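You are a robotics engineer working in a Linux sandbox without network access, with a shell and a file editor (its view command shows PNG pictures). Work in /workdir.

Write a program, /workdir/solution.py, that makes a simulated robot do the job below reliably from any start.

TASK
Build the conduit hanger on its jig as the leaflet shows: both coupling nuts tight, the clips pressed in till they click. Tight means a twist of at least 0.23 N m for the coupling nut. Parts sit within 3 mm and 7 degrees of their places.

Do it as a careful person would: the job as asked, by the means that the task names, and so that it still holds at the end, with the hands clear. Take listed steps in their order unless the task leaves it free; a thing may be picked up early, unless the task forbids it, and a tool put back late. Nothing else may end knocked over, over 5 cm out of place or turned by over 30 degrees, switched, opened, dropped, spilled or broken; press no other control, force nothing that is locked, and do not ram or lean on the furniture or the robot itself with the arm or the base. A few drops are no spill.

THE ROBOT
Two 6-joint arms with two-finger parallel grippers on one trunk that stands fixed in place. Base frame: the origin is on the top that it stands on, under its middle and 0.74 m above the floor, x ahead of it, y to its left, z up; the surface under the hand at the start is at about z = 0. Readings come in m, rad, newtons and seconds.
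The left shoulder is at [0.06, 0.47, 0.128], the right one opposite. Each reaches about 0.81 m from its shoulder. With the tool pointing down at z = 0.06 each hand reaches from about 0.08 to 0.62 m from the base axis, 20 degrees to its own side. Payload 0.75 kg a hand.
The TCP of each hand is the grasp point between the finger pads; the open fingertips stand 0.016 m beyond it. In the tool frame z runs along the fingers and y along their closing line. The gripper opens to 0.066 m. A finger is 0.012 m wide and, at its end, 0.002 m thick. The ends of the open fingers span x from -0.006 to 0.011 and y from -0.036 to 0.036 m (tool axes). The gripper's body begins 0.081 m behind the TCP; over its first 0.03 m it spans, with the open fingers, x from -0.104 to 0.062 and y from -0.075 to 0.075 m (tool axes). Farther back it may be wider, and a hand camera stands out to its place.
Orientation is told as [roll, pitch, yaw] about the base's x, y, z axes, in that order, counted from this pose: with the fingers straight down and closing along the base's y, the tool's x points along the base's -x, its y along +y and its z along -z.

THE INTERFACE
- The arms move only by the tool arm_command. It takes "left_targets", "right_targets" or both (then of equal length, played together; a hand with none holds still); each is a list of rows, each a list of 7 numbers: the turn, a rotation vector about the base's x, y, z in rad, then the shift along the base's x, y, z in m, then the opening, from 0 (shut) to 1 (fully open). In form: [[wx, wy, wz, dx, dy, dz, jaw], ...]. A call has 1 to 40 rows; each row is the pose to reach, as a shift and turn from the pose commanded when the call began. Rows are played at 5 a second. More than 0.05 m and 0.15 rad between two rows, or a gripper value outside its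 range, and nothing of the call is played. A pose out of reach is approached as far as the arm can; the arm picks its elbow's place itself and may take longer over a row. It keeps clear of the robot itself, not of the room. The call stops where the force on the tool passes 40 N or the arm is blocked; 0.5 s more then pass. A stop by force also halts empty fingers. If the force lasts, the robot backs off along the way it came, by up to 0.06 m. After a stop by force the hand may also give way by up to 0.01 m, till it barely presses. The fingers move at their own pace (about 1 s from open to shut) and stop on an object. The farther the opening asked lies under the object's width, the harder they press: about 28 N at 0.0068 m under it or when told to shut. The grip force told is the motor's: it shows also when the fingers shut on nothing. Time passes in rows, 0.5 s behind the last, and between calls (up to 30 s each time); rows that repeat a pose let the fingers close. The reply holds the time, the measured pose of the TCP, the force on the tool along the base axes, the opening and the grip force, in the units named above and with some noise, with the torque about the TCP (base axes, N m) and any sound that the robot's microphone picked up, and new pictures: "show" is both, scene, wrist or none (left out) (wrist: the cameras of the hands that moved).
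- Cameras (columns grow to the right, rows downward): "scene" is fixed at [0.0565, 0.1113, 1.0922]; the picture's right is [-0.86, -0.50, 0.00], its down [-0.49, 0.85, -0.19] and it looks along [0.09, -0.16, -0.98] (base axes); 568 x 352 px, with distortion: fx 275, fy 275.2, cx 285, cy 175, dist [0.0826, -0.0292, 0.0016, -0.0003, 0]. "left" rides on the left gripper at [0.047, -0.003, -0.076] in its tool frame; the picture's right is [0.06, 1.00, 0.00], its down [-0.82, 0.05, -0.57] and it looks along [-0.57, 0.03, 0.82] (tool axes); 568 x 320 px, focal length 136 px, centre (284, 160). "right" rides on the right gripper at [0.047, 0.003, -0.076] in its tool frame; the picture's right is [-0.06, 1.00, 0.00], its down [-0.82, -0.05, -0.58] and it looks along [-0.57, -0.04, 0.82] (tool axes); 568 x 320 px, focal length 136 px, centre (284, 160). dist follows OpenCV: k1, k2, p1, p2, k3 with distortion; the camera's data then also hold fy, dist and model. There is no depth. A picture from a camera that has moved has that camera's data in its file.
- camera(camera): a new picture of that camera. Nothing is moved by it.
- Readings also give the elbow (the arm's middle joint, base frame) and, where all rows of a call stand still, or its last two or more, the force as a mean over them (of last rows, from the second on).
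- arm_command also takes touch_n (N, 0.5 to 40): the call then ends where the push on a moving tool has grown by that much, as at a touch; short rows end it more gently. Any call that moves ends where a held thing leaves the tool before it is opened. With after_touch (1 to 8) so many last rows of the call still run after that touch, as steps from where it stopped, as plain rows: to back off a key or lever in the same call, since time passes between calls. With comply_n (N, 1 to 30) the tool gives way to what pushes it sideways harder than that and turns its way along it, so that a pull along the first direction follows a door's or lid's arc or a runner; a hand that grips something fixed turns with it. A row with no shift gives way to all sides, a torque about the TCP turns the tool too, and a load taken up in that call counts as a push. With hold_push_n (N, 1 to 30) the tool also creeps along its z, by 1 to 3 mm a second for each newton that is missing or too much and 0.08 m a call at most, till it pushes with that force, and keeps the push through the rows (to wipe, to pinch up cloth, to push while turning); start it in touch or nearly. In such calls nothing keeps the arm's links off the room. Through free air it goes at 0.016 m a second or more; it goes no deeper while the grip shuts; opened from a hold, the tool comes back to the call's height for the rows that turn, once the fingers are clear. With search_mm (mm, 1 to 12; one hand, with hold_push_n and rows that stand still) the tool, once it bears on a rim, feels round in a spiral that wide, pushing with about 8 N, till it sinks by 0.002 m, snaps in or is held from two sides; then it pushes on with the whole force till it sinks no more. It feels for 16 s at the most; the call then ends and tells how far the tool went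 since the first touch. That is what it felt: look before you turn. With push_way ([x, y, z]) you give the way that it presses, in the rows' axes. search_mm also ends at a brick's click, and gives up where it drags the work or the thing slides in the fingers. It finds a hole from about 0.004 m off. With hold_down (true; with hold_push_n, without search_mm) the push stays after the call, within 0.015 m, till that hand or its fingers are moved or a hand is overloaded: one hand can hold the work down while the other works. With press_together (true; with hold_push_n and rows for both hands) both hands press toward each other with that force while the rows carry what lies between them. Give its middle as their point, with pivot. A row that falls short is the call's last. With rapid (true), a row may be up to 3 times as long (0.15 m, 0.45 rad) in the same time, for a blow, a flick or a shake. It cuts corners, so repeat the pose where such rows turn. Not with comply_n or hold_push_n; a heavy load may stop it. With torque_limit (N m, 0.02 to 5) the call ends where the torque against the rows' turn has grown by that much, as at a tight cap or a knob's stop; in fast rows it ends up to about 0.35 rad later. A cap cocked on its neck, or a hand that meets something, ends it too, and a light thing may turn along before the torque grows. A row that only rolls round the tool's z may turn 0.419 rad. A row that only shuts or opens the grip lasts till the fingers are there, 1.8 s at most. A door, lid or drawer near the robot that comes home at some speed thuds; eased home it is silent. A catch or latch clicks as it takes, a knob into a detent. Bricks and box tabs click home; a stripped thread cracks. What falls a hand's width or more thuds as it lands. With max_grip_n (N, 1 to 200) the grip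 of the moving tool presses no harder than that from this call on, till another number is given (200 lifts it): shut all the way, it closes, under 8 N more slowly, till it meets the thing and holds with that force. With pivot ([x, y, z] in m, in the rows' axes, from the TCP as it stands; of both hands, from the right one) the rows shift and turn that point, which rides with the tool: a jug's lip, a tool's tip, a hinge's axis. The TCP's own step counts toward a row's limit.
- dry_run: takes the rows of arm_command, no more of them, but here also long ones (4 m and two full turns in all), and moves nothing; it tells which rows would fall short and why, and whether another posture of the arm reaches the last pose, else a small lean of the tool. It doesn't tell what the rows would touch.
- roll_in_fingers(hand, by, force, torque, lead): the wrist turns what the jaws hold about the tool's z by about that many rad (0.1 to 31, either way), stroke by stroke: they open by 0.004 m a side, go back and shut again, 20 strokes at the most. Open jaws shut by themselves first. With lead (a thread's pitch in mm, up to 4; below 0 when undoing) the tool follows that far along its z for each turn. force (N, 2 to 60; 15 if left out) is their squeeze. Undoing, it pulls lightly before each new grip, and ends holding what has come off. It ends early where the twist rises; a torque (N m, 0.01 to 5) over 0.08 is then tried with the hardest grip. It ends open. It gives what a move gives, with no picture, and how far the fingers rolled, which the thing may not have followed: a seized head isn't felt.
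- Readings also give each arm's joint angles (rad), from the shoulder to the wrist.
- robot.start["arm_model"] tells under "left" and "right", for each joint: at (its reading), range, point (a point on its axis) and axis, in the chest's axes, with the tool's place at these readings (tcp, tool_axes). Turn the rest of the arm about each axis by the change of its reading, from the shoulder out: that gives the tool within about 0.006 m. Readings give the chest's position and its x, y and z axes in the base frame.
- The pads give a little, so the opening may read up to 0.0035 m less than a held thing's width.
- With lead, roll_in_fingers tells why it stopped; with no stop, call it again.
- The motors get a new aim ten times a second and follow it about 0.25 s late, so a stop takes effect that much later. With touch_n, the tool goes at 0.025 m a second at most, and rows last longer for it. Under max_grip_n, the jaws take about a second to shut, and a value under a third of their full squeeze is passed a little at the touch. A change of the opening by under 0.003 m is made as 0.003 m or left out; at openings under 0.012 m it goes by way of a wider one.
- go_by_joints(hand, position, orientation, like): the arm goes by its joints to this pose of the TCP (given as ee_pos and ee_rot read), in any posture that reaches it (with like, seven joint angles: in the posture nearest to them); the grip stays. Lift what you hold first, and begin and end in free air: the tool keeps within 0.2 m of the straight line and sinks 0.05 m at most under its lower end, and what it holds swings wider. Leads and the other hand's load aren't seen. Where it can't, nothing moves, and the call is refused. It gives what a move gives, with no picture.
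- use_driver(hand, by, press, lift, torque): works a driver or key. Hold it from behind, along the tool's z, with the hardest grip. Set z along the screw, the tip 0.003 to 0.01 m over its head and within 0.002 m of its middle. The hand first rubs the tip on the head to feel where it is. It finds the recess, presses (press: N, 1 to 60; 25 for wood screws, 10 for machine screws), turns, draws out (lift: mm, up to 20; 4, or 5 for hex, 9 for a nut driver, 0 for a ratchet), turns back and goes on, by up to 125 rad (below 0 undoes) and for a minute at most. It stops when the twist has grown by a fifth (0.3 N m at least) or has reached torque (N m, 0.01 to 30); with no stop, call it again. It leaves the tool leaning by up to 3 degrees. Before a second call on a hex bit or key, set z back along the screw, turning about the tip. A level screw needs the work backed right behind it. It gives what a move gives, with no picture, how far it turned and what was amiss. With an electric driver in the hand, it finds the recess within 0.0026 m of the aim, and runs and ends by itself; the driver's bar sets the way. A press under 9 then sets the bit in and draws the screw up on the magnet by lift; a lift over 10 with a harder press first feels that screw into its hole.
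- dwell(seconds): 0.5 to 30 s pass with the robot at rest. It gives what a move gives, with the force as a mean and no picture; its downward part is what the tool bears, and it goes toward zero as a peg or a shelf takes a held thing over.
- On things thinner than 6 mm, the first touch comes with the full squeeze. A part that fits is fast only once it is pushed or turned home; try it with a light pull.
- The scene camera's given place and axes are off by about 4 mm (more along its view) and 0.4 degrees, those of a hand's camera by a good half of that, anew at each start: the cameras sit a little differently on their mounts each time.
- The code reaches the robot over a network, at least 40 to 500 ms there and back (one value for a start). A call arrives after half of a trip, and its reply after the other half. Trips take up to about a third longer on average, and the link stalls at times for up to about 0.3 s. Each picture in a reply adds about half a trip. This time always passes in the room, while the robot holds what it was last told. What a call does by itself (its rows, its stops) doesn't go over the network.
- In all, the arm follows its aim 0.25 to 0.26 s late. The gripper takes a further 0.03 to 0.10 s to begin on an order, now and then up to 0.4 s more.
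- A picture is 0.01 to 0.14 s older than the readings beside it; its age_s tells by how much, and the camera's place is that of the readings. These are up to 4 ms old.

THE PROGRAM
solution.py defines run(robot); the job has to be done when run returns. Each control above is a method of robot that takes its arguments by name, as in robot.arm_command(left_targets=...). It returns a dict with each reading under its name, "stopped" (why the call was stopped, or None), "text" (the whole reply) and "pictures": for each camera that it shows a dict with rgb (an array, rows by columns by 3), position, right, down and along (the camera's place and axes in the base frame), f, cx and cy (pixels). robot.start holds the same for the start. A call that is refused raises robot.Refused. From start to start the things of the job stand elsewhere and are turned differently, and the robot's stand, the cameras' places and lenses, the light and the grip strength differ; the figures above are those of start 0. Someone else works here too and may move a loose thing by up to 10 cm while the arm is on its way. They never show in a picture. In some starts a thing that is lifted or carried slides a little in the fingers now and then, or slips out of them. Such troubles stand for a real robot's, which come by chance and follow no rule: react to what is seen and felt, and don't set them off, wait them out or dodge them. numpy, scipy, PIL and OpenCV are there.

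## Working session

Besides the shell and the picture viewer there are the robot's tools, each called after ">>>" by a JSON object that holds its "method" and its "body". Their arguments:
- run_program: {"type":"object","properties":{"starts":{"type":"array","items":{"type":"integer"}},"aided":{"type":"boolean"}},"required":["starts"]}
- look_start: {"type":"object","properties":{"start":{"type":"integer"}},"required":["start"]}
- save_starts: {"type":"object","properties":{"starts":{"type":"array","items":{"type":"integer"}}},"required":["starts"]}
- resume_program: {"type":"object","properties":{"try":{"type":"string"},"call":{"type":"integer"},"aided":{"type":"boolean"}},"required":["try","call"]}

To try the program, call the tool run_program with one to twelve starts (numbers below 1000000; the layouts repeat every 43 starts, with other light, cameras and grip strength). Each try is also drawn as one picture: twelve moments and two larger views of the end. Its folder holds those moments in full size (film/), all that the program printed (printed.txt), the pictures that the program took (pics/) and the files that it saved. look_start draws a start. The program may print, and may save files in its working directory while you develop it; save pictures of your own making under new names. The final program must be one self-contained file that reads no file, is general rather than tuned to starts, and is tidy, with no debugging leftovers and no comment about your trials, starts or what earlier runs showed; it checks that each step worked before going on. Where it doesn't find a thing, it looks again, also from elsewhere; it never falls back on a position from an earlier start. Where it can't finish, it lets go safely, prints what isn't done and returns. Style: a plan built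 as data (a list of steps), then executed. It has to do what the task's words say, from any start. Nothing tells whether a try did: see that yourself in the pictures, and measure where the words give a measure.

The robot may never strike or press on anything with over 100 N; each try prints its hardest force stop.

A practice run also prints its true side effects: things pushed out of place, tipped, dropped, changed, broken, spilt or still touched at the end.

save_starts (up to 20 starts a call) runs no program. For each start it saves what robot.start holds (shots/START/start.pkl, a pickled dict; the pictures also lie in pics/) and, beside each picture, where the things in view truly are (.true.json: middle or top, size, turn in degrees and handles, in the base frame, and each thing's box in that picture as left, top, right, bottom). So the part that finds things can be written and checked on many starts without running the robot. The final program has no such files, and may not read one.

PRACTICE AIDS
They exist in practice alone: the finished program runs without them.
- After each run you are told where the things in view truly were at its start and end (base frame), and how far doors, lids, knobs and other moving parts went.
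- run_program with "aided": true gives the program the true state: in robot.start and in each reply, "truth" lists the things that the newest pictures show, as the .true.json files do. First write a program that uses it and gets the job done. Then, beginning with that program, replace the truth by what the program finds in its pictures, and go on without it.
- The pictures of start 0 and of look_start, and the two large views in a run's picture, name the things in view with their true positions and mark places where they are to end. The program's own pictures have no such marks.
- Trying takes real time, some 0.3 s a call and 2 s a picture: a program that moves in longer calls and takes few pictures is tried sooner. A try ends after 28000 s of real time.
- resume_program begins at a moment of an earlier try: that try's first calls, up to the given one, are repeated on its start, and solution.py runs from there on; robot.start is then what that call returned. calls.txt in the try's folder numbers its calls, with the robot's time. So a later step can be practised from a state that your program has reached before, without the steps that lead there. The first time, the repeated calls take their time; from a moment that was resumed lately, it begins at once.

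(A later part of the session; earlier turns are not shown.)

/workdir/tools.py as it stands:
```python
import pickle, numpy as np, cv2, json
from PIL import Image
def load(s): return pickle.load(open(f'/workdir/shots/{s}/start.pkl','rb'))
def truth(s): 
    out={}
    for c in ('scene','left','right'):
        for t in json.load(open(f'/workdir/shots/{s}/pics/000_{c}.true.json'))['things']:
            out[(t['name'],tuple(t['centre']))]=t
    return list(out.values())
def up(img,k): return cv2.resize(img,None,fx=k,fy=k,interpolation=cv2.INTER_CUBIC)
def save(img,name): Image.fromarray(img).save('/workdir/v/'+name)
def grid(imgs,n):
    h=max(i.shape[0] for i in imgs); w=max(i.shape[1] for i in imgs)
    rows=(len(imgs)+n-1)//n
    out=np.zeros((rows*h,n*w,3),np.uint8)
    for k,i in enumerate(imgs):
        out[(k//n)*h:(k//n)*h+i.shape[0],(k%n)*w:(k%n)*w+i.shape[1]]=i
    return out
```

>>> {"method": "run_program", "body": {"starts": [123,124]}}

```text
start 123: the program ran to its end; ended at 810 s after 244 calls; force stops 0; side effects: none; picture: runs/033_start123/film.png
truly, at the start (base frame, m): slotted strut middle [0.42, 0.215, 0.011], turned -87.0 degrees; hex bolt middle [0.293, 0.426, 0.024], turned 94.0 degrees; square washer middle [0.393, 0.482, 0.017], turned -89.0 degrees; saddle washer middle [0.503, 0.375, 0.008], turned -3.0 degrees; hex bolt middle [0.179, 0.271, 0.024], turned -133.0 degrees; square washer middle [0.394, 0.41, 0.017], turned -89.0 degrees; saddle washer middle [0.313, 0.528, 0.008], turned -179.0 degrees; coupling nut middle [0.408, -0.299, 0.009], turned -119.0 degrees; coupling nut middle [0.117, -0.177, 0.009], turned -131.0 degrees; small conduit clip middle [0.179, 0.184, 0.011], turned -85.0 degrees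; large conduit clip middle [0.245, -0.18, 0.011], turned 172.0 degrees; large conduit clip middle [0.142, 0.029, 0.011], turned 24.0 degrees; small conduit clip middle [0.156, -0.298, 0.011], turned 170.0 degrees; washer holder middle [0.393, 0.446, 0.007], turned -89.0 degrees; clip holder middle [0.35, -0.15, 0.008], turned -90.0 degrees; spanner middle [0.436, -0.103, 0.005], turned -91.0 degrees
truly, at the end (base frame, m): slotted strut middle [0.42, 0.215, 0.011], turned -87.0 degrees; hex bolt middle [0.293, 0.041, 0.031], turned 151.0 degrees; square washer middle [0.393, 0.482, 0.017], turned -89.0 degrees; saddle washer middle [0.503, 0.375, 0.008], turned -3.0 degrees; hex bolt middle [0.28, 0.275, 0.042], turned 90.0 degrees; square washer middle [0.394, 0.41, 0.017], turned -89.0 degrees; saddle washer middle [0.313, 0.528, 0.008], turned -179.0 degrees; coupling nut middle [0.408, -0.299, 0.009], turned -119.0 degrees; coupling nut middle [0.117, -0.177, 0.009], turned -131.0 degrees; small conduit clip middle [0.179, 0.184, 0.011], turned -85.0 degrees; large conduit clip middle [0.245, -0.18, 0.011], turned 172.0 degrees; large conduit clip middle [0.142, 0.029, 0.011], turned 24.0 degrees; small conduit clip middle [0.156, -0.298, 0.011], turned 170.0 degrees; washer holder middle [0.393, 0.446, 0.007], turned -89.0 degrees; clip holder middle [0.35, -0.15, 0.008], turned -90.0 degrees
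Trouble with the bolt at +125 mm: it does not sit in its place.
Trouble with the bolt at +125 mm: stopped in row 6 (right hand): the force on the tool changed by as much as was asked; the commanded pose now lies on the row's line, as far along as the tool got.
Trouble with the bolt at +125 mm: stopped in row 3 (right hand): the held thing left the tool; the commanded pose is now the measured one.
Trouble with the bolt at +125 mm: the fingers did not close well on the bolt.
Trouble with the bolt at +125 mm: the fingers did not close well on the bolt.
Trouble with the bolt at +125 mm: the fingers did not close well on the bolt.
Trouble with the bolt at +125 mm: the fingers did not close well on the bolt.
Trouble with the bolt at +125 mm: the fingers did not close well on the bolt.
Trouble with the bolt at +125 mm: the fingers did not close well on the bolt.
Trouble with the bolt at +125 mm: no bolt lies where one was seen.
Trouble with the bolt at +125 mm: no bolt lies where one was seen.
Trouble with the bolt at +125 mm: no bolt lies where one was seen.
Giving up: the bolt at +125 mm did not work out.
Not done: the bolt at +125 mm; the square washer at -125 mm; the square washer at +125 mm; the strut at +0 mm; the saddle washer at -125 mm; the saddle washer at +125 mm; the coupling nut at -125 mm; the coupling nut at +125 mm; the small clip at -75 mm; the large clip at -25 mm; the large clip at +25 mm; the small clip at +75 mm.

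start 124: the program ran to its end; ended at 1396 s after 603 calls; force stops 0; side effects: none; picture: runs/033_start124/film.png
truly, at the start (base frame, m): slotted strut middle [0.425, 0.007, 0.011], turned -76.0 degrees; hex bolt middle [0.202, 0.137, 0.024], turned -70.0 degrees; square washer middle [0.45, 0.295, 0.017], turned -103.0 degrees; saddle washer middle [0.22, 0.358, 0.008], turned 102.0 degrees; hex bolt middle [0.186, 0.089, 0.024], turned 66.0 degrees; square washer middle [0.434, 0.225, 0.017], turned -103.0 degrees; saddle washer middle [0.311, 0.23, 0.008], turned -91.0 degrees; coupling nut middle [0.476, -0.181, 0.009], turned 128.0 degrees; coupling nut middle [0.074, -0.267, 0.009], turned 156.0 degrees; small conduit clip middle [0.267, -0.405, 0.011], turned 38.0 degrees; large conduit clip middle [0.45, -0.502, 0.011], turned -127.0 degrees; large conduit clip middle [0.404, -0.213, 0.011], turned -30.0 degrees; small conduit clip middle [0.151, -0.151, 0.011], turned -100.0 degrees; clip holder middle [0.365, -0.323, 0.008], turned -101.0 degrees; washer holder middle [0.442, 0.26, 0.007], turned -103.0 degrees; spanner middle [0.503, -0.335, 0.005], turned -72.0 degrees
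truly, at the end (base frame, m): slotted strut middle [0.28, -0.05, 0.041], turned -90.0 degrees; square washer middle [0.28, -0.175, 0.027], turned -90.0 degrees; saddle washer middle [0.28, -0.175, 0.049], turned -90.0 degrees; saddle washer middle [0.281, 0.075, 0.049], turned 90.0 degrees; coupling nut middle [0.28, 0.075, 0.072], turned -101.0 degrees; coupling nut middle [0.28, -0.175, 0.072], turned -35.0 degrees; small conduit clip middle [0.28, -0.125, 0.061], turned -90.0 degrees; large conduit clip middle [0.28, -0.075, 0.064], turned 90.0 degrees; large conduit clip middle [0.28, -0.025, 0.064], turned 90.0 degrees; small conduit clip middle [0.281, 0.025, 0.061], turned -90.0 degrees; clip holder middle [0.365, -0.323, 0.008], turned -101.0 degrees; spanner middle [0.503, -0.335, 0.005], turned -72.0 degrees; washer holder middle [0.442, 0.26, 0.007], turned -103.0 degrees
The twist on the coupling nut at -125 mm came to 0.45 N m.
The twist on the coupling nut at +125 mm came to 0.41 N m.
The hanger is built.
```

```bash
cd /workdir; ls runs/033_start123 runs/033_start123/pics | head -30; ls runs/033_start123/pics | wc -l; cut -c1-170 runs/033_start123/calls.txt | sed -n '55,140p'
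```

```text
runs/033_start123:
calls.txt
film
film.png
pics
printed.txt
solution.py

runs/033_start123/pics:
000_left.json
000_left.png
000_right.json
000_right.png
000_scene.json
000_scene.png
004_left.json
004_left.png
006_left.json
006_left.png
007_left.json
007_left.png
008_left.json
008_left.png
010_left.json
010_left.png
011_left.json
011_left.png
013_left.json
013_left.png
014_left.json
302
55 199.1 s arm_command
56 200.7 s arm_command
57 202.2 s arm_command
58 203.3 s arm_command
59 204.5 s arm_command
60 206.6 s arm_command
61 209.9 s arm_command
62 213.6 s arm_command
63 216.6 s arm_command
64 221.7 s arm_command
65 225.1 s arm_command
66 226.4 s arm_command
67 227.8 s arm_command
68 233.2 s arm_command
69 235.3 s arm_command
70 237.8 s arm_command
71 239.9 s arm_command
72 241.8 s arm_command
73 243.3 s arm_command
74 244.9 s arm_command
75 246.4 s arm_command
76 247.9 s arm_command
77 249.5 s arm_command
78 251.0 s arm_command
79 252.1 s arm_command
80 253.2 s arm_command
81 255.4 s arm_command
82 258.7 s arm_command
83 261.4 s arm_command
84 265.1 s arm_command
85 271.8 s arm_command
86 278.4 s arm_command
87 282.4 s arm_command
88 284.4 s arm_command
89 285.6 s arm_command
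90 286.5 s go_by_joints
91 292.6 s arm_command
92 295.7 s arm_command
93 298.6 s arm_command
94 301.7 s arm_command
95 305.5 s arm_command
96 312.2 s arm_command
97 318.4 s arm_command
98 321.6 s arm_command
99 324.0 s arm_command
100 325.5 s arm_command
101 327.4 s arm_command
102 328.8 s arm_command
103 329.8 s go_by_joints
104 332.6 s arm_command
105 335.1 s arm_command
106 341.6 s arm_command
107 346.9 s arm_command
108 349.8 s arm_command
109 359.0 s arm_command
110 362.5 s arm_command
111 365.4 s arm_command
112 368.3 s arm_command
113 369.5 s arm_command
114 370.6 s arm_command
115 371.8 s arm_command
116 373.9 s arm_command
117 379.2 s arm_command
118 382.4 s arm_command
119 385.3 s arm_command
120 388.4 s arm_command
121 392.7 s arm_command
122 397.2 s arm_command
123 408.0 s arm_command
124 410.7 s arm_command
125 413.9 s arm_command
126 416.9 s arm_command
127 418.1 s arm_command
128 419.2 s arm_command
129 420.4 s arm_command
130 422.6 s arm_command
131 424.5 s arm_command
132 427.6 s arm_command
133 431.8 s arm_command
134 435.3 s arm_command
135 437.0 s arm_command
136 438.2 s arm_command
137 439.9 s arm_command
138 442.0 s arm_command
139 446.9 s arm_command
140 449.9 s arm_command
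```

View /workdir/runs/033_start123/film.png

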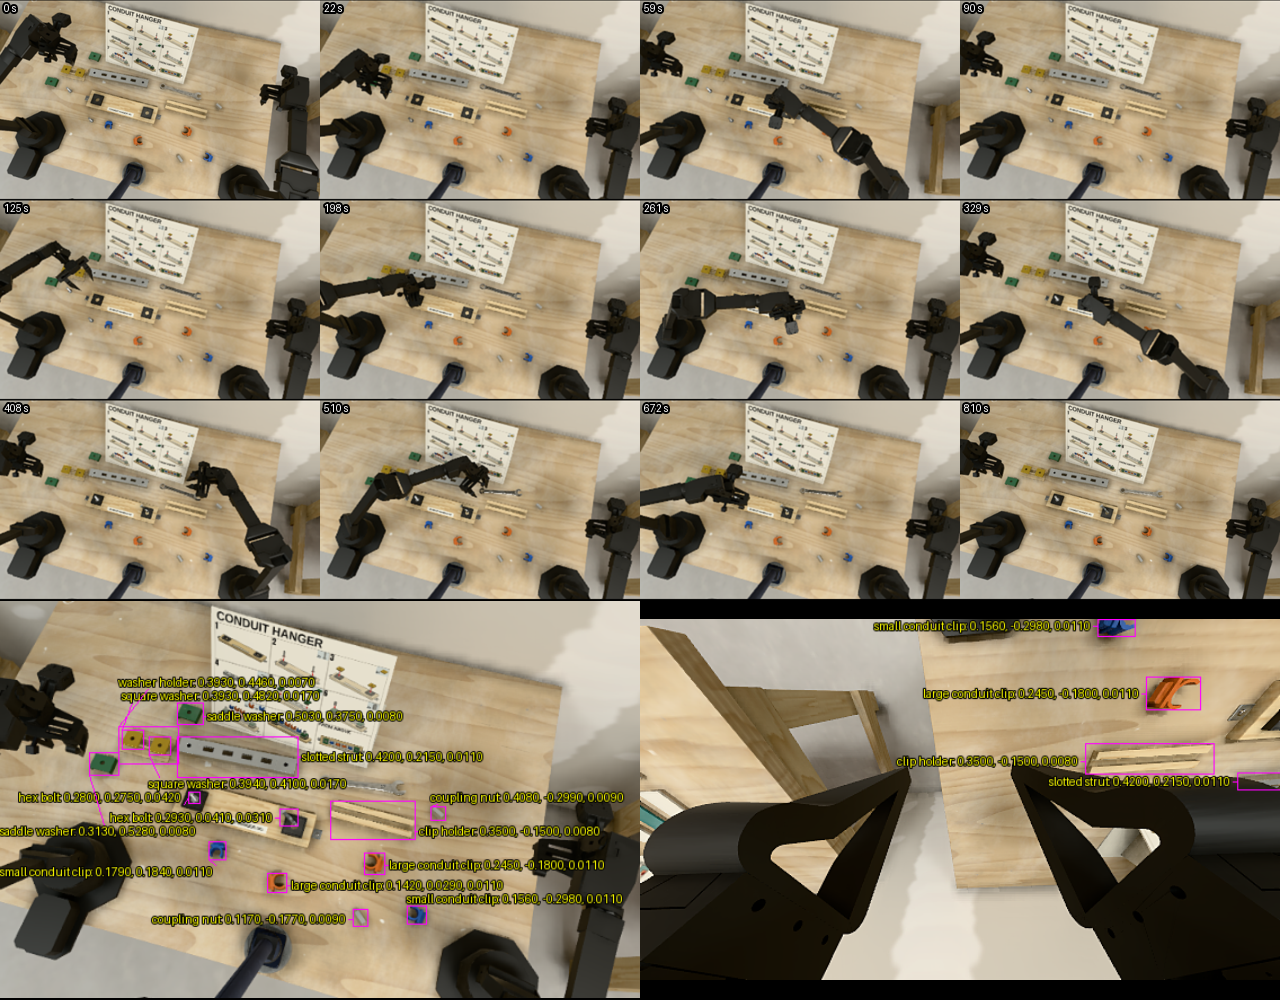

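```bash
cd /workdir; ls runs/033_start123/pics | grep png | tr '\n' ' '; cat dev.py | head -60; python - <<'E'
import cv2,glob,numpy as np,re
fs=[f for f in sorted(glob.glob('runs/033_start123/pics/*.png')) if 68<=int(f.split('/')[-1][:3])<=122]
ims=[]
for f in fs[:24]:
    im=cv2.imread(f)[20:260,134:434].copy(); cv2.putText(im,f.split('/')[-1],(2,14),0,0.5,(0,255,255),1); ims.append(im)
while len(ims)%6: ims.append(0*ims[0])
cv2.imwrite('v/a.png',np.vstack([np.hstack(ims[i:i+6]) for i in range(0,len(ims),6)]))
E
```

```text
000_left.png 000_right.png 000_scene.png 004_left.png 006_left.png 007_left.png 008_left.png 010_left.png 011_left.png 013_left.png 014_left.png 015_left.png 017_left.png 019_right.png 021_right.png 022_right.png 023_right.png 025_right.png 026_right.png 028_right.png 029_right.png 030_right.png 032_right.png 033_right.png 035_right.png 036_right.png 038_right.png 039_right.png 041_right.png 042_right.png 044_right.png 047_left.png 048_left.png 050_left.png 051_left.png 053_left.png 055_left.png 056_left.png 058_left.png 059_left.png 061_left.png 062_left.png 067_left.png 069_left.png 081_left.png 082_left.png 084_left.png 085_left.png 086_left.png 091_left.png 092_left.png 106_left.png 107_left.png 108_left.png 110_left.png 112_right.png 119_left.png 121_left.png 122_left.png 123_left.png 126_right.png 134_right.png 135_right.png 136_right.png 137_right.png 139_right.png 140_right.png 148_right.png 150_left.png 151_left.png 154_right.png 155_right.png 158_right.png 164_right.png 165_right.png 166_right.png 167_right.png 173_right.png 175_left.png 176_left.png 179_right.png 180_right.png 182_left.png 191_left.png 192_left.png 194_left.png 196_right.png 204_right.png 206_left.png 207_left.png 209_right.png 211_right.png 213_left.png 222_left.png 223_left.png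 224_left.png 225_left.png 226_left.png 227_left.png 229_left.png 230_left.png 231_left.png 232_left.png 233_left.png 234_left.png 235_left.png 236_left.png 237_left.png 238_left.png 240_left.png 241_left.png 242_left.png 243_left.png 244_left.png 245_left.png 246_left.png 248_right.png 249_right.png 250_right.png 251_right.png 252_right.png 253_right.png 254_right.png 255_right.png 256_right.png 258_right.png 260_left.png 261_left.png 262_left.png 263_left.png 264_left.png 265_left.png 266_left.png 267_left.png 268_left.png 269_left.png 271_right.png 273_right.png 274_right.png 275_right.png 276_right.png 277_right.png 278_right.png 279_right.png 280_right.png 281_right.png 283_left.png 285_left.png 286_left.png 287_left.png 288_left.png import sys,glob,pickle,os
os.environ.setdefault('OMP_NUM_THREADS','1'); os.environ.setdefault('OPENBLAS_NUM_THREADS','1')
for f in sorted(glob.glob('/workdir/src/*.py')): exec(compile(open(f).read(),f,'exec'))
from tools import save,grid,up,truth,load
np.set_printoptions(linewidth=200,suppress=True,precision=2)
def overlay(p,items,k=3,roi=None,gamma=1,others=()):
    im=cv2.resize((255*(p.rgb/255.)**gamma).astype(np.uint8),None,fx=k,fy=k,interpolation=cv2.INTER_CUBIC); b=inverse(p.pose); sc=[(s,b@T) for s,T in items]; al=[]
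    for it in sc:
        pts,n,sd=visible_edges(p,it,sc+[(s,b@T) for s,T in others],1.5); al.append(p.pixels(pts))
        for u,s in zip(al[-1],sd): cv2.circle(im,tuple(np.round(((u+.5)*k-.5)*16).astype(int)),12,(255,0,0) if s else (255,0,255),-1,cv2.LINE_AA,4)
    if roi is not None and np.isscalar(roi):
        c=p.project(carry(items[0][1],items[0][0].centre)); x=int(np.clip(c[0]-roi/2,0,568-roi)); y=int(np.clip(c[1]-roi/2,0,320-roi)); roi=(x,y,x+roi,y+roi)
    if roi is not None: im=im[roi[1]*k:roi[3]*k,roi[0]*k:roi[2]*k]
    return im
def at(x,y,z,yaw): return frame(rot_z(yaw*DEG),[x,y,z])
def records(path):
    f=open(path if path.endswith('.pkl') else f'/workdir/runs/{path}/log.pkl','rb')
    while True:
        try: n,k,r=pickle.load(f)
        except EOFError: return
        for p in r['pictures'].values(): p['rgb']=cv2.imdecode(p['rgb'],1)
        yield n,k,r
class Replay:
    class Refused(Exception): pass
    def __init__(s,path): s.it=records(path); s.start=next(s.it)[2]; s.n=0
    def __getattr__(s,name):
        def call(**k):
            try: n,k0,r=next(s.it)
            except StopIteration: raise SystemExit('log ends')
            s.n+=1; s.last=r
            if n!=name: raise SystemExit(f'replay differs at {s.n}: {n} {name}')
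            if 'refused' in r: raise s.Refused(r['refused'])
            return r
        return call
def note(*a,pictures=None,looker=None,**k):
    if pictures is None and VERBOSE: print(*a,**k)
VERBOSE=True
def survey_of(run):
    L,jig,leaf=pickle.load(open(f'/workdir/runs/{run}/survey.pkl','rb')); out=[]
    for d in L:
        p=Picture.__new__(Picture); p.__dict__=dict(d,rgb=cv2.imdecode(d['rgb'],1),free=np.unpackbits(d['free']).reshape(320,568)>0,inks={}); out.append(p)
    for half in (out[:10],out[10:]):
        W=None
        for p in [half[1]]+half:
            c=p.rgb[:170:2,::2][p.free[:170:2,::2]]+8.; c=c[c[:,1]>=.5*np.percentile(c[:,1],80)]; w=np.log(c[:,0]/c[:,2]); W=np.median(w) if W is None else W
            p.wood=np.median(c[(w>W-.15)&(w<W+.28)],0).astype(np.float32)
    return out,jig,leaf
def solid_named(n): return POCKET if n=='pocket' else SOLIDS[n]
class Fits:
    def __init__(s,run): s.f,s.p=pickle.load(open(f'/workdir/runs/{run}/fits.pkl','rb')); s.c={}
    def pic(s,i,pose=None):
        if i not in s.c:
            d=s.p[i]; s.c[i]=Picture({**d['shot'],'rgb':cv2.imdecode(d['shot']['rgb'],1)},d['q'],d['tool'],d['mount'],d['gap'],d.get('warmth'))
        p=copy.copy(s.c[i])
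        if pose is not None: p.pose=pose
        return p
    def sel(s,caller,name=None,lo=0,hi=1e9): return [f for f in s.f if caller in f['stack'] and (name is None or f['members'][0][0]==name) and lo<=f['call']<=hi]
    def args(s,f): return [s.pic(*x) for x in f['pics']],[(solid_named(n),T) for n,T in f['members']],f['guess'],f['spread'],[(solid_named(n),T) for n,T in f['others']]
    def show(s,f,k=4,roi=110,pose=None,which=0,plain=False):
        ps,m,g,sp,o=s.args(f); pose=f['pose'] if pose is None else pose
```

View /workdir/v/a.png

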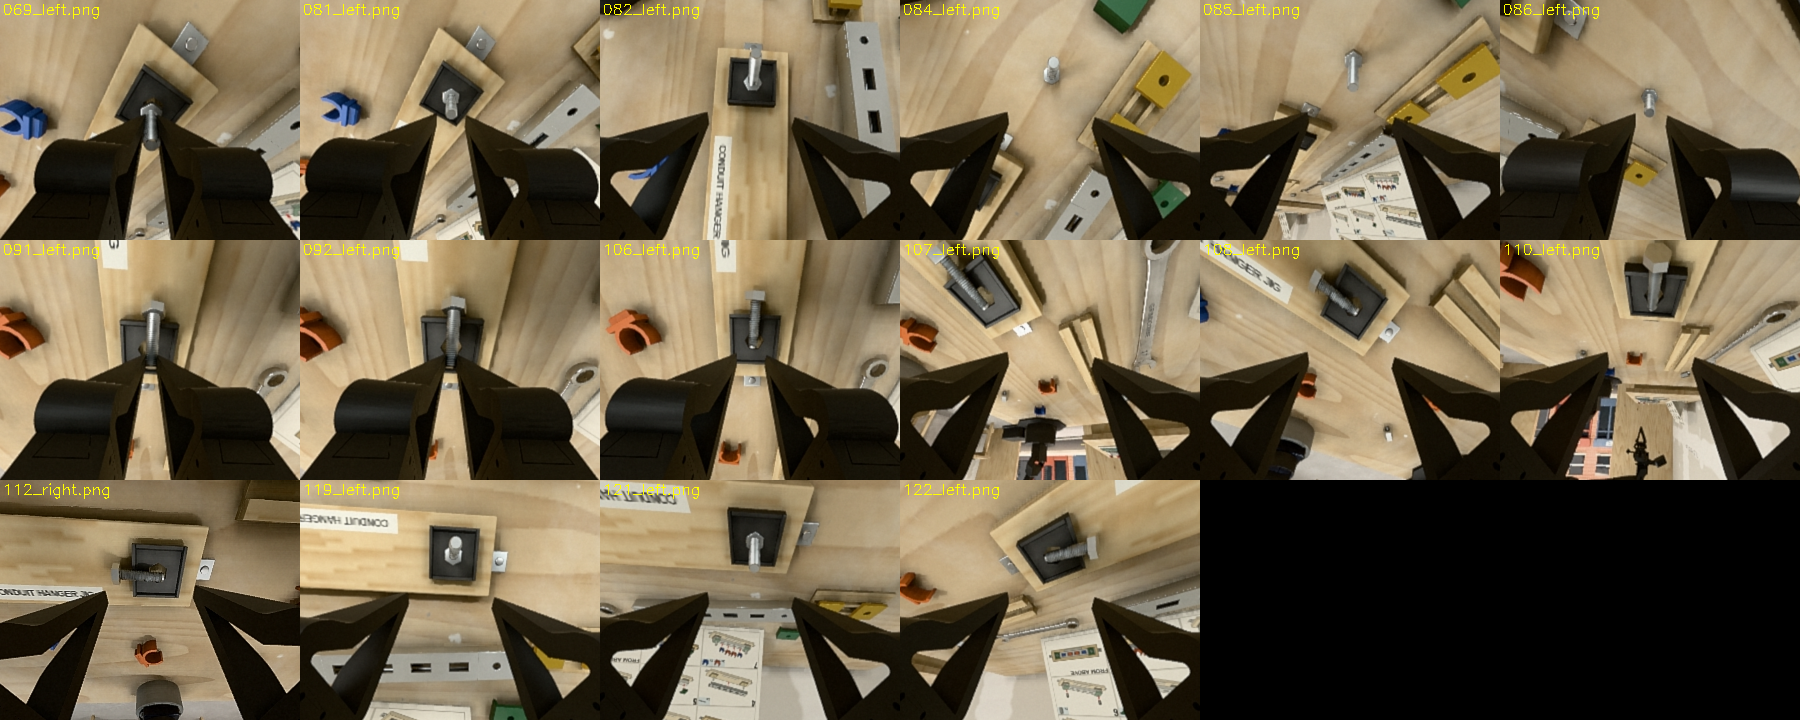

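```bash
cd /workdir; python - <<'E'
import cv2,glob,numpy as np,re
fs=[f for f in sorted(glob.glob('runs/033_start123/pics/*.png')) if 123<=int(f.split('/')[-1][:3])<=226]
ims=[]
for f in fs[:36]:
    im=cv2.imread(f)[20:220,154:414].copy(); cv2.putText(im,f.split('/')[-1],(2,14),0,0.5,(0,255,255),1); ims.append(im)
while len(ims)%6: ims.append(0*ims[0])
cv2.imwrite('v/a.png',np.vstack([np.hstack(ims[i:i+6]) for i in range(0,len(ims),6)]))
E
cat note.py rec.py | cut -c1-220
```

```text
import builtins as _bi, traceback as _tb, pickle as _pk, time as _tm, os as _os
np.set_printoptions(linewidth=250, formatter={'float': lambda x: '%.1f' % x if abs(x) < 10 else '%.0f' % x})
_NAMES = {'hex bolt': 'bolt', 'slotted strut': 'strut', 'small conduit clip': 'small clip', 'large conduit clip': 'large clip'}
_G = {}
def print(*a, flush=None, **k):
    with open('notes.txt', 'a') as f: _bi.print(*a, file=f, **k)
    if a and str(a[0]).startswith(('The hanger', 'Not done', 'Giving', 'end call')): _bi.print(str(a[0])[:100])
def _state(b):
    return _pk.dumps(([{k: v for k, v in a.__dict__.items() if k not in ('robot', 'reply', 'held')} | {'held': b.bench.parts.index(a.held) if a.held else None} for a in b.arms], b.bench.jig, b.bench.leaflet, np.packbits(
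def _restore(robot, data):
    arms, jig, leaflet, clutter, parts, done = _pk.loads(data); h = Builder.__new__(Builder); h.robot = robot; h.bench = b = Bench(); h.arms = []; h.doubts = []
    b.jig = jig; b.stand_leaflet(leaflet); cl = np.unpackbits(clutter).reshape(-1, *MAP_SHAPE) > 0; b.clutter = cl[0]; b.holder = cl[1] if len(cl) > 1 else b.holder
    for d in parts: p = Part(KINDS[d['kind']], d['pose']); p.__dict__.update({**d, 'kind': p.kind}); b.parts.append(p)
    for d in arms: a = Arm.__new__(Arm); a.__dict__ = d; a.robot = robot; a.held = None if d['held'] is None else b.parts[d['held']]; a.take(robot.start); h.arms.append(a)
    h.done = {PLAN[k]: b.parts[i] for k, i in done.items()}
    return h
def note(*a, pictures=None, looker=None, tell=None, step=None, builder=None, trace=None, **k):
    r = _G['robot']
    if trace is not None:
        if not isinstance(trace, Trouble): print(_tb.format_exc())
    elif pictures is not None:
        _pk.dump(([{k: (cv2.imencode('.png', v)[1] if k == 'rgb' else np.packbits(v) if k == 'free' else v) for k, v in p.__dict__.items() if k != 'inks'} for p in pictures], looker.bench.jig, looker.bench.leaflet), open
    elif tell is not None:
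        ts = [t for t in r.truth if _NAMES.get(t['name'], t['name']) == tell.kind.name]
        if ts: t = min(ts, key=lambda t: length(np.array(t['centre']) - tell.middle)); print('   truth', (np.array(t['centre']) * 1e3).round().astype(int), t['yaw'], t['tilt'], 'mine', tell.middle * 1e3)
    elif step is not None:
        open('state%d.pkl' % r.n, 'wb').write(_state(builder)); print('\n== step', PLAN.index(step), step.part, 'call', r.n, 't %.0f' % r.time, 'cpu %.0f' % _tm.process_time(), flush=True)
        if PLAN.index(step) >= _G.get('last', 99): raise SystemExit
    else: print(*a, **k)


class Recorder:
    def __init__(s, robot, n=0): s.r=robot; s.start=robot.start; s.Refused=robot.Refused; s.f=open('log.pkl','wb'); s.n=n; s.truth=[]; s.time=0; s.put('start',{},robot.start)
    def put(s,name,k,r):
        s.time=r.get('time_s',s.time)
        if r['pictures']: s.truth=r.get('truth',[])
        for l in r.get('text','').split('\n'):
            if l.startswith(('heard','stopped')): print('{#%d %s}'%(s.n,l[:150]),end=' ')
        r=dict(r); r['pictures']={c:{**p,'rgb':cv2.imencode('.png',p['rgb'],[cv2.IMWRITE_PNG_COMPRESSION,1])[1]} for c,p in r['pictures'].items()}
        _pk.dump((name,k,r),s.f); s.f.flush()
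    def __getattr__(s,name):
        def call(**k):
            s.n+=1
            try: r=getattr(s.r,name)(**k)
            except s.r.Refused as e: s.put(name,k,{'refused':str(e),'pictures':{}}); raise
            s.put(name,k,r); return r
        return call
_run=run
def run(robot):
    r=_G['robot']=Recorder(robot,_G.get('call',0))
    if 'state' in _G:
        h=_restore(r,_G['state']); h.survey=h.make_room=lambda:None; globals()['Builder']=lambda robot:h
    try: _run(r)
    except SystemExit: pass
    import resource; print('end call %d t %.0f cpu %.0f MB %d'%(r.n,r.time,_tm.process_time(),resource.getrusage(0).ru_maxrss/1024))
```

View /workdir/v/a.png

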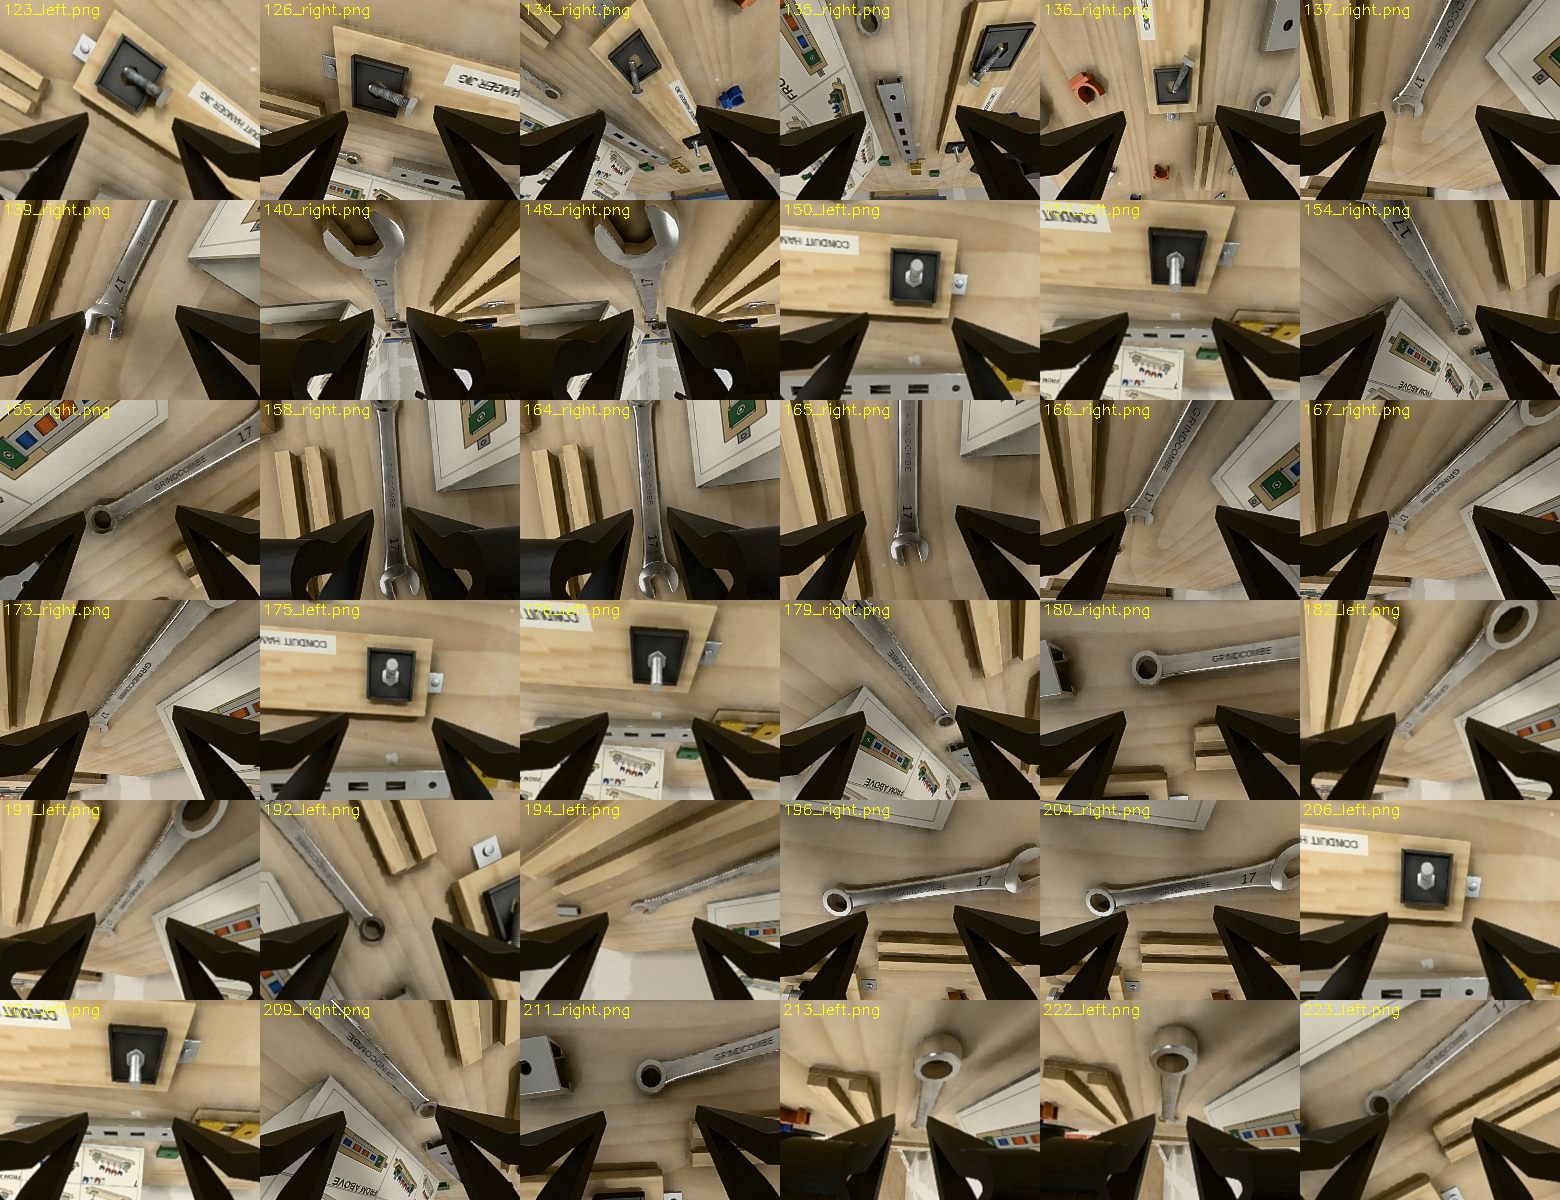

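```bash
cd /workdir; cp solution.py /tmp/final_033.py; cp -r src /tmp/src_033; python mk.py last=2; cat src/d_arm.py | sed -n 1,175p
```

```text
2319 lines


# ---------------------------------------------------------------- one arm

FULL_GAP, EMPTY_GAP = 66 * MM, 4 * MM
JOINT_SCATTER = np.array([1.8, 2.2, 3.8, 2.2, 3.8, 2.6]) * 1e-3
# What an arm's readings leave out: the offsets of its six joints, then a step of its camera and a step of its foot.
ERROR_DOUBT = np.r_[0.02, 0.008, 0.008, 0.08, 0.07, 0.05, [0.003] * 3, [2 * MM] * 3, [0.005] * 3, [4.5 * MM] * 3]
TIP_DOUBT = 1.5 * MM
POSTURE_DOUBT = spread_of(0.1, 0.1, 0.4, 0.4)


class Arm:
    """Moves one arm in true coordinates, making up for its joints' friction and for the errors of its readings."""

    def __init__(self, robot, side):
        self.robot, self.side = robot, side
        self.errors = np.zeros(len(ERROR_DOUBT))
        self.extra_lead, self.opening, self.anchored = np.zeros((2, 6)), FULL_GAP, False
        self.held, self.grasp, self.first_grasp, self.shunned, self.clicked = None, np.eye(4), np.eye(4), [], False
        self.take(robot.start)
        self.aim = self.q.copy()
        shot = robot.start['pictures'][side]
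        axes = Rotation.from_matrix(np.array([shot['right'], shot['down'], shot['along']]).T).as_matrix()
        self.told_mount = inverse(forward(self.q, side)) @ frame(axes, shot['position'])
        self.warmth = Picture(shot, self.q, self.pose, self.told_mount, self.gap).warmth

    def take(self, reply):
        """Keep a reply's readings; the tool's pose is read more finely than the joints, so it sharpens them."""
        self.reply, self.gap, flip = reply, reply[self.side + '_finger_gap'], -SIDE[self.side]
        self.clicked |= any(sound in str(reply.get('heard')) for sound in ('snap', 'click'))
        q = np.array(reply[self.side + '_joint angles'])[[0, 1, 3, 4, 5, 6]] * [flip, 1, 1, flip, 1, flip]
        read = frame(Rotation.from_euler('xyz', reply[self.side + '_ee_rot']).as_matrix() @ FINGERS_DOWN,
                     reply[self.side + '_ee_pos'])
        weights = np.array([1, 1, 1, 10, 10, 10.0])
        self.q = q + np.linalg.lstsq(np.vstack([jacobian(q, self.side) * weights[:, None], np.eye(6)]),
                                     np.r_[step_to(read, forward(q, self.side)) * weights, np.zeros(6)], rcond=None)[0]

    @contextlib.contextmanager
    def trying(self, tool):
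        """If what is done with the tool at this pose ends in trouble, the pose is shunned from then on."""
        try:
            yield
        except Trouble:
            self.shunned.append(tool)
            raise

    def foot(self, errors):
        return nudged(shift(*shoulder(self.side)), errors[12:]) @ shift(*-shoulder(self.side))

    def tool_at(self, q, errors):
        return self.foot(errors) @ forward(q + errors[:6], self.side)

    def mount(self, errors):
        return nudged(self.told_mount, errors[6:12])

    def camera_at(self, q, errors):
        return self.tool_at(q, errors) @ self.mount(errors)

    @property
    def push(self):
        """The upward force on the tool, friction included."""
        return self.reply[self.side + '_wrist_force'][2]

    @property
    def twist(self):
        """The torque against a right-handed roll of the tool."""
        return -self.pose[:3, 2] @ self.reply[self.side + '_wrist_torque']

    @property
    def pose(self):
        return self.tool_at(self.q, self.errors)

    def joints(self, pose):
        return joints_for(inverse(self.foot(self.errors)) @ pose, self.side) - self.errors[:6]

    def leads(self, q):
        """How far the aim must lie ahead of each joint to move it down (first row) or up (second row)."""
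        g = gravity_torques(q, self.side)
        sag = np.array([0, -3.5 - 2.3 * g[1], -1.5 * g[2], -10 * g[3], -5 * g[4], 0])
        friction = np.array([1.8, 7.5 + 1.35 * abs(g[1]), 6.0, 1.5, 3.0, 1.5])
        return np.array([sag - friction, sag + friction]) * 1e-3 + self.extra_lead

    def call(self, control, **arguments):
        try:
            self.take(getattr(self.robot, control)(**arguments))
        except self.robot.Refused as refusal:
            raise Trouble('the robot refused a move (%s)' % refusal)

    def anchor(self):
        """Make the commanded pose known, in free air."""
        aim = self.q + self.leads(self.q).mean(0)
        pose = forward(aim, self.side)
        turn = Rotation.from_matrix(pose[:3, :3] @ FINGERS_DOWN).as_euler('xyz')
        self.call('go_by_joints', hand=self.side, position=list(pose[:3, 3]), orientation=list(turn),
                  like=list(self.reply[self.side + '_joint angles']))
        self.aim, self.anchored = aim, True

    def rows(self, poses, start):
        return {self.side + '_targets': [[*step_to(pose, start), self.opening / FULL_GAP] for pose in poses]}

    def play(self, aims, **options):
        """Command these joint aims, one row each, or more where they lie too far apart."""
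        poses = [forward(self.aim, self.side)]
        for before, after in zip([self.aim] + aims, aims):
            step = step_to(forward(after, self.side), poses[-1])
            widest = 0.14 if abs(after - before)[:5].any() else 0.4
            count = int(max(length(step[:3]) / widest, length(step[3:]) / 0.045)) + 1
            poses += [forward(before + (after - before) * (k + 1) / count, self.side) for k in range(count)]
        for first in range(0, len(poses) - 1, 40):
            rows = self.rows(poses[first + 1:first + 41], poses[first])
            self.call('arm_command', **rows, **(options if first + 41 >= len(poses) else {}))
            if self.reply['stopped'] or 'out of reach' in self.reply['text']:
                self.aim, self.anchored = self.q.copy(), False
                return False
        self.aim = aims[-1]
        return True

    def aims(self, path):
        """Aims that lead joint targets by what friction and weight need, and the way that each joint moves last."""
        aims, before, lead, ways = [], self.q, self.aim - self.q, np.zeros(6, int)
        for q in path:
            moving, leads = abs(q - before) > 0.1 * JOINT_SCATTER, self.leads(q)
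            ways = np.where(moving, np.sign(q - before), ways).astype(int)
            lead = np.where(ways > 0, leads[1], np.where(ways < 0, leads[0], np.clip(lead, *np.sort(leads, 0))))
            aims.append(q + lead)
            before = np.where(moving, q, before)
        return aims, ways

    def reaches(self, path):
        """Whether the robot, asked beforehand, would follow joint targets without stopping short of its own body."""
        poses = [forward(aim, self.side) for aim in self.aims(path)[0][::-(len(path) // 40 + 1)][::-1]]
        try:
            return 'body' not in self.robot.dry_run(**self.rows(poses, forward(self.aim, self.side)))['text']
        except self.robot.Refused:
            return True

    def follow(self, path, rest=3, learn=True, **options):
        """Run through joint targets, and learn from the miss."""
        aims, ways = self.aims(path)
        done = self.play(aims + aims[-1:] * rest, **options)
        if done and learn and rest > 1:
            miss = (path[-1] - self.q) * (ways != 0)
            sure = miss ** 2 / (miss ** 2 + (3 * JOINT_SCATTER) ** 2)
            for row, way in enumerate((-1, 1)):
                self.extra_lead[row] += miss * np.where(ways == way, 0.25 + 0.55 * sure, 0.15 + 0.55 * sure)
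        return done

    def line(self, goal, start=None, pace=20 * MM):
        """Joint targets along the straight way to a pose."""
        start = self.pose if start is None else start
        step = step_to(goal, start)
        count = int(max(length(step[3:]) / pace, length(step[:3]) / 0.1)) + 1
        path = [self.joints(nudged(start, step * (k + 1) / count)) for k in range(count)]
        if np.isnan(path).any():
            raise Trouble('a straight move leaves the reach')
        return path

    def swing(self, start, goal):
        """Joint targets along the straight way in joint space."""
        poses = [forward(start + (goal - start) * t, self.side) for t in np.linspace(0, 1, 9)]
        steps = np.array([step_to(b, a) for a, b in zip(poses, poses[1:])])
        count = int(8 * max(np.linalg.norm(steps[:, :3], axis=1).max() / 0.13,
                            np.linalg.norm(steps[:, 3:], axis=1).max() / 0.038)) + 1
        return [start + (goal - start) * (k + 1) / count for k in range(count)]

    def sink(self, depth):
        """Lower the aim straight down, with the joints' leads as they are."""
        change = self.joints(shift(z=-depth) @ self.pose) - self.joints(self.pose)
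        return self.play([self.aim + change * share for share in (0.5, 1, 1, 1)])

    def roll(self, angle, pace, **options):
        """Turn the last joint alone."""
        count = int(abs(angle) / pace) + 1
        angles = [angle * min(1, (k + 1) / count) for k in range(count + 2)]
```

>>> {"method": "run_program", "body": {"starts": [123], "aided": true}}

```text
start 123: the program ran to its end; ended at 354 s after 116 calls; force stops 0; side effects: none; picture: runs/034_start123/film.png
truly, at the start (base frame, m): slotted strut middle [0.42, 0.215, 0.011], turned -87.0 degrees; hex bolt middle [0.293, 0.426, 0.024], turned 94.0 degrees; square washer middle [0.393, 0.482, 0.017], turned -89.0 degrees; saddle washer middle [0.503, 0.375, 0.008], turned -3.0 degrees; hex bolt middle [0.179, 0.271, 0.024], turned -133.0 degrees; square washer middle [0.394, 0.41, 0.017], turned -89.0 degrees; saddle washer middle [0.313, 0.528, 0.008], turned -179.0 degrees; coupling nut middle [0.408, -0.299, 0.009], turned -119.0 degrees; coupling nut middle [0.117, -0.177, 0.009], turned -131.0 degrees; small conduit clip middle [0.179, 0.184, 0.011], turned -85.0 degrees; large conduit clip middle [0.245, -0.18, 0.011], turned 172.0 degrees; large conduit clip middle [0.142, 0.029, 0.011], turned 24.0 degrees; small conduit clip middle [0.156, -0.298, 0.011], turned 170.0 degrees; washer holder middle [0.393, 0.446, 0.007], turned -89.0 degrees; clip holder middle [0.35, -0.15, 0.008], turned -90.0 degrees; spanner middle [0.436, -0.103, 0.005], turned -91.0 degrees
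truly, at the end (base frame, m): slotted strut middle [0.42, 0.215, 0.011], turned -87.0 degrees; hex bolt middle [0.28, 0.025, 0.042], turned -89.0 degrees; square washer middle [0.393, 0.482, 0.017], turned -89.0 degrees; saddle washer middle [0.503, 0.375, 0.008], turned -3.0 degrees; hex bolt middle [0.28, 0.275, 0.042], turned 92.0 degrees; square washer middle [0.394, 0.41, 0.017], turned -89.0 degrees; saddle washer middle [0.313, 0.528, 0.008], turned -179.0 degrees; coupling nut middle [0.408, -0.299, 0.009], turned -119.0 degrees; coupling nut middle [0.117, -0.177, 0.009], turned -131.0 degrees; small conduit clip middle [0.179, 0.184, 0.011], turned -85.0 degrees; large conduit clip middle [0.245, -0.18, 0.011], turned 172.0 degrees; large conduit clip middle [0.142, 0.029, 0.011], turned 24.0 degrees; small conduit clip middle [0.156, -0.298, 0.011], turned 170.0 degrees; clip holder middle [0.35, -0.15, 0.008], turned -90.0 degrees; spanner middle [0.436, -0.103, 0.005], turned -91.0 degrees; washer holder middle [0.393, 0.446, 0.007], turned -89.0 degrees
end call 116 t 354 cpu 71 MB 265
```

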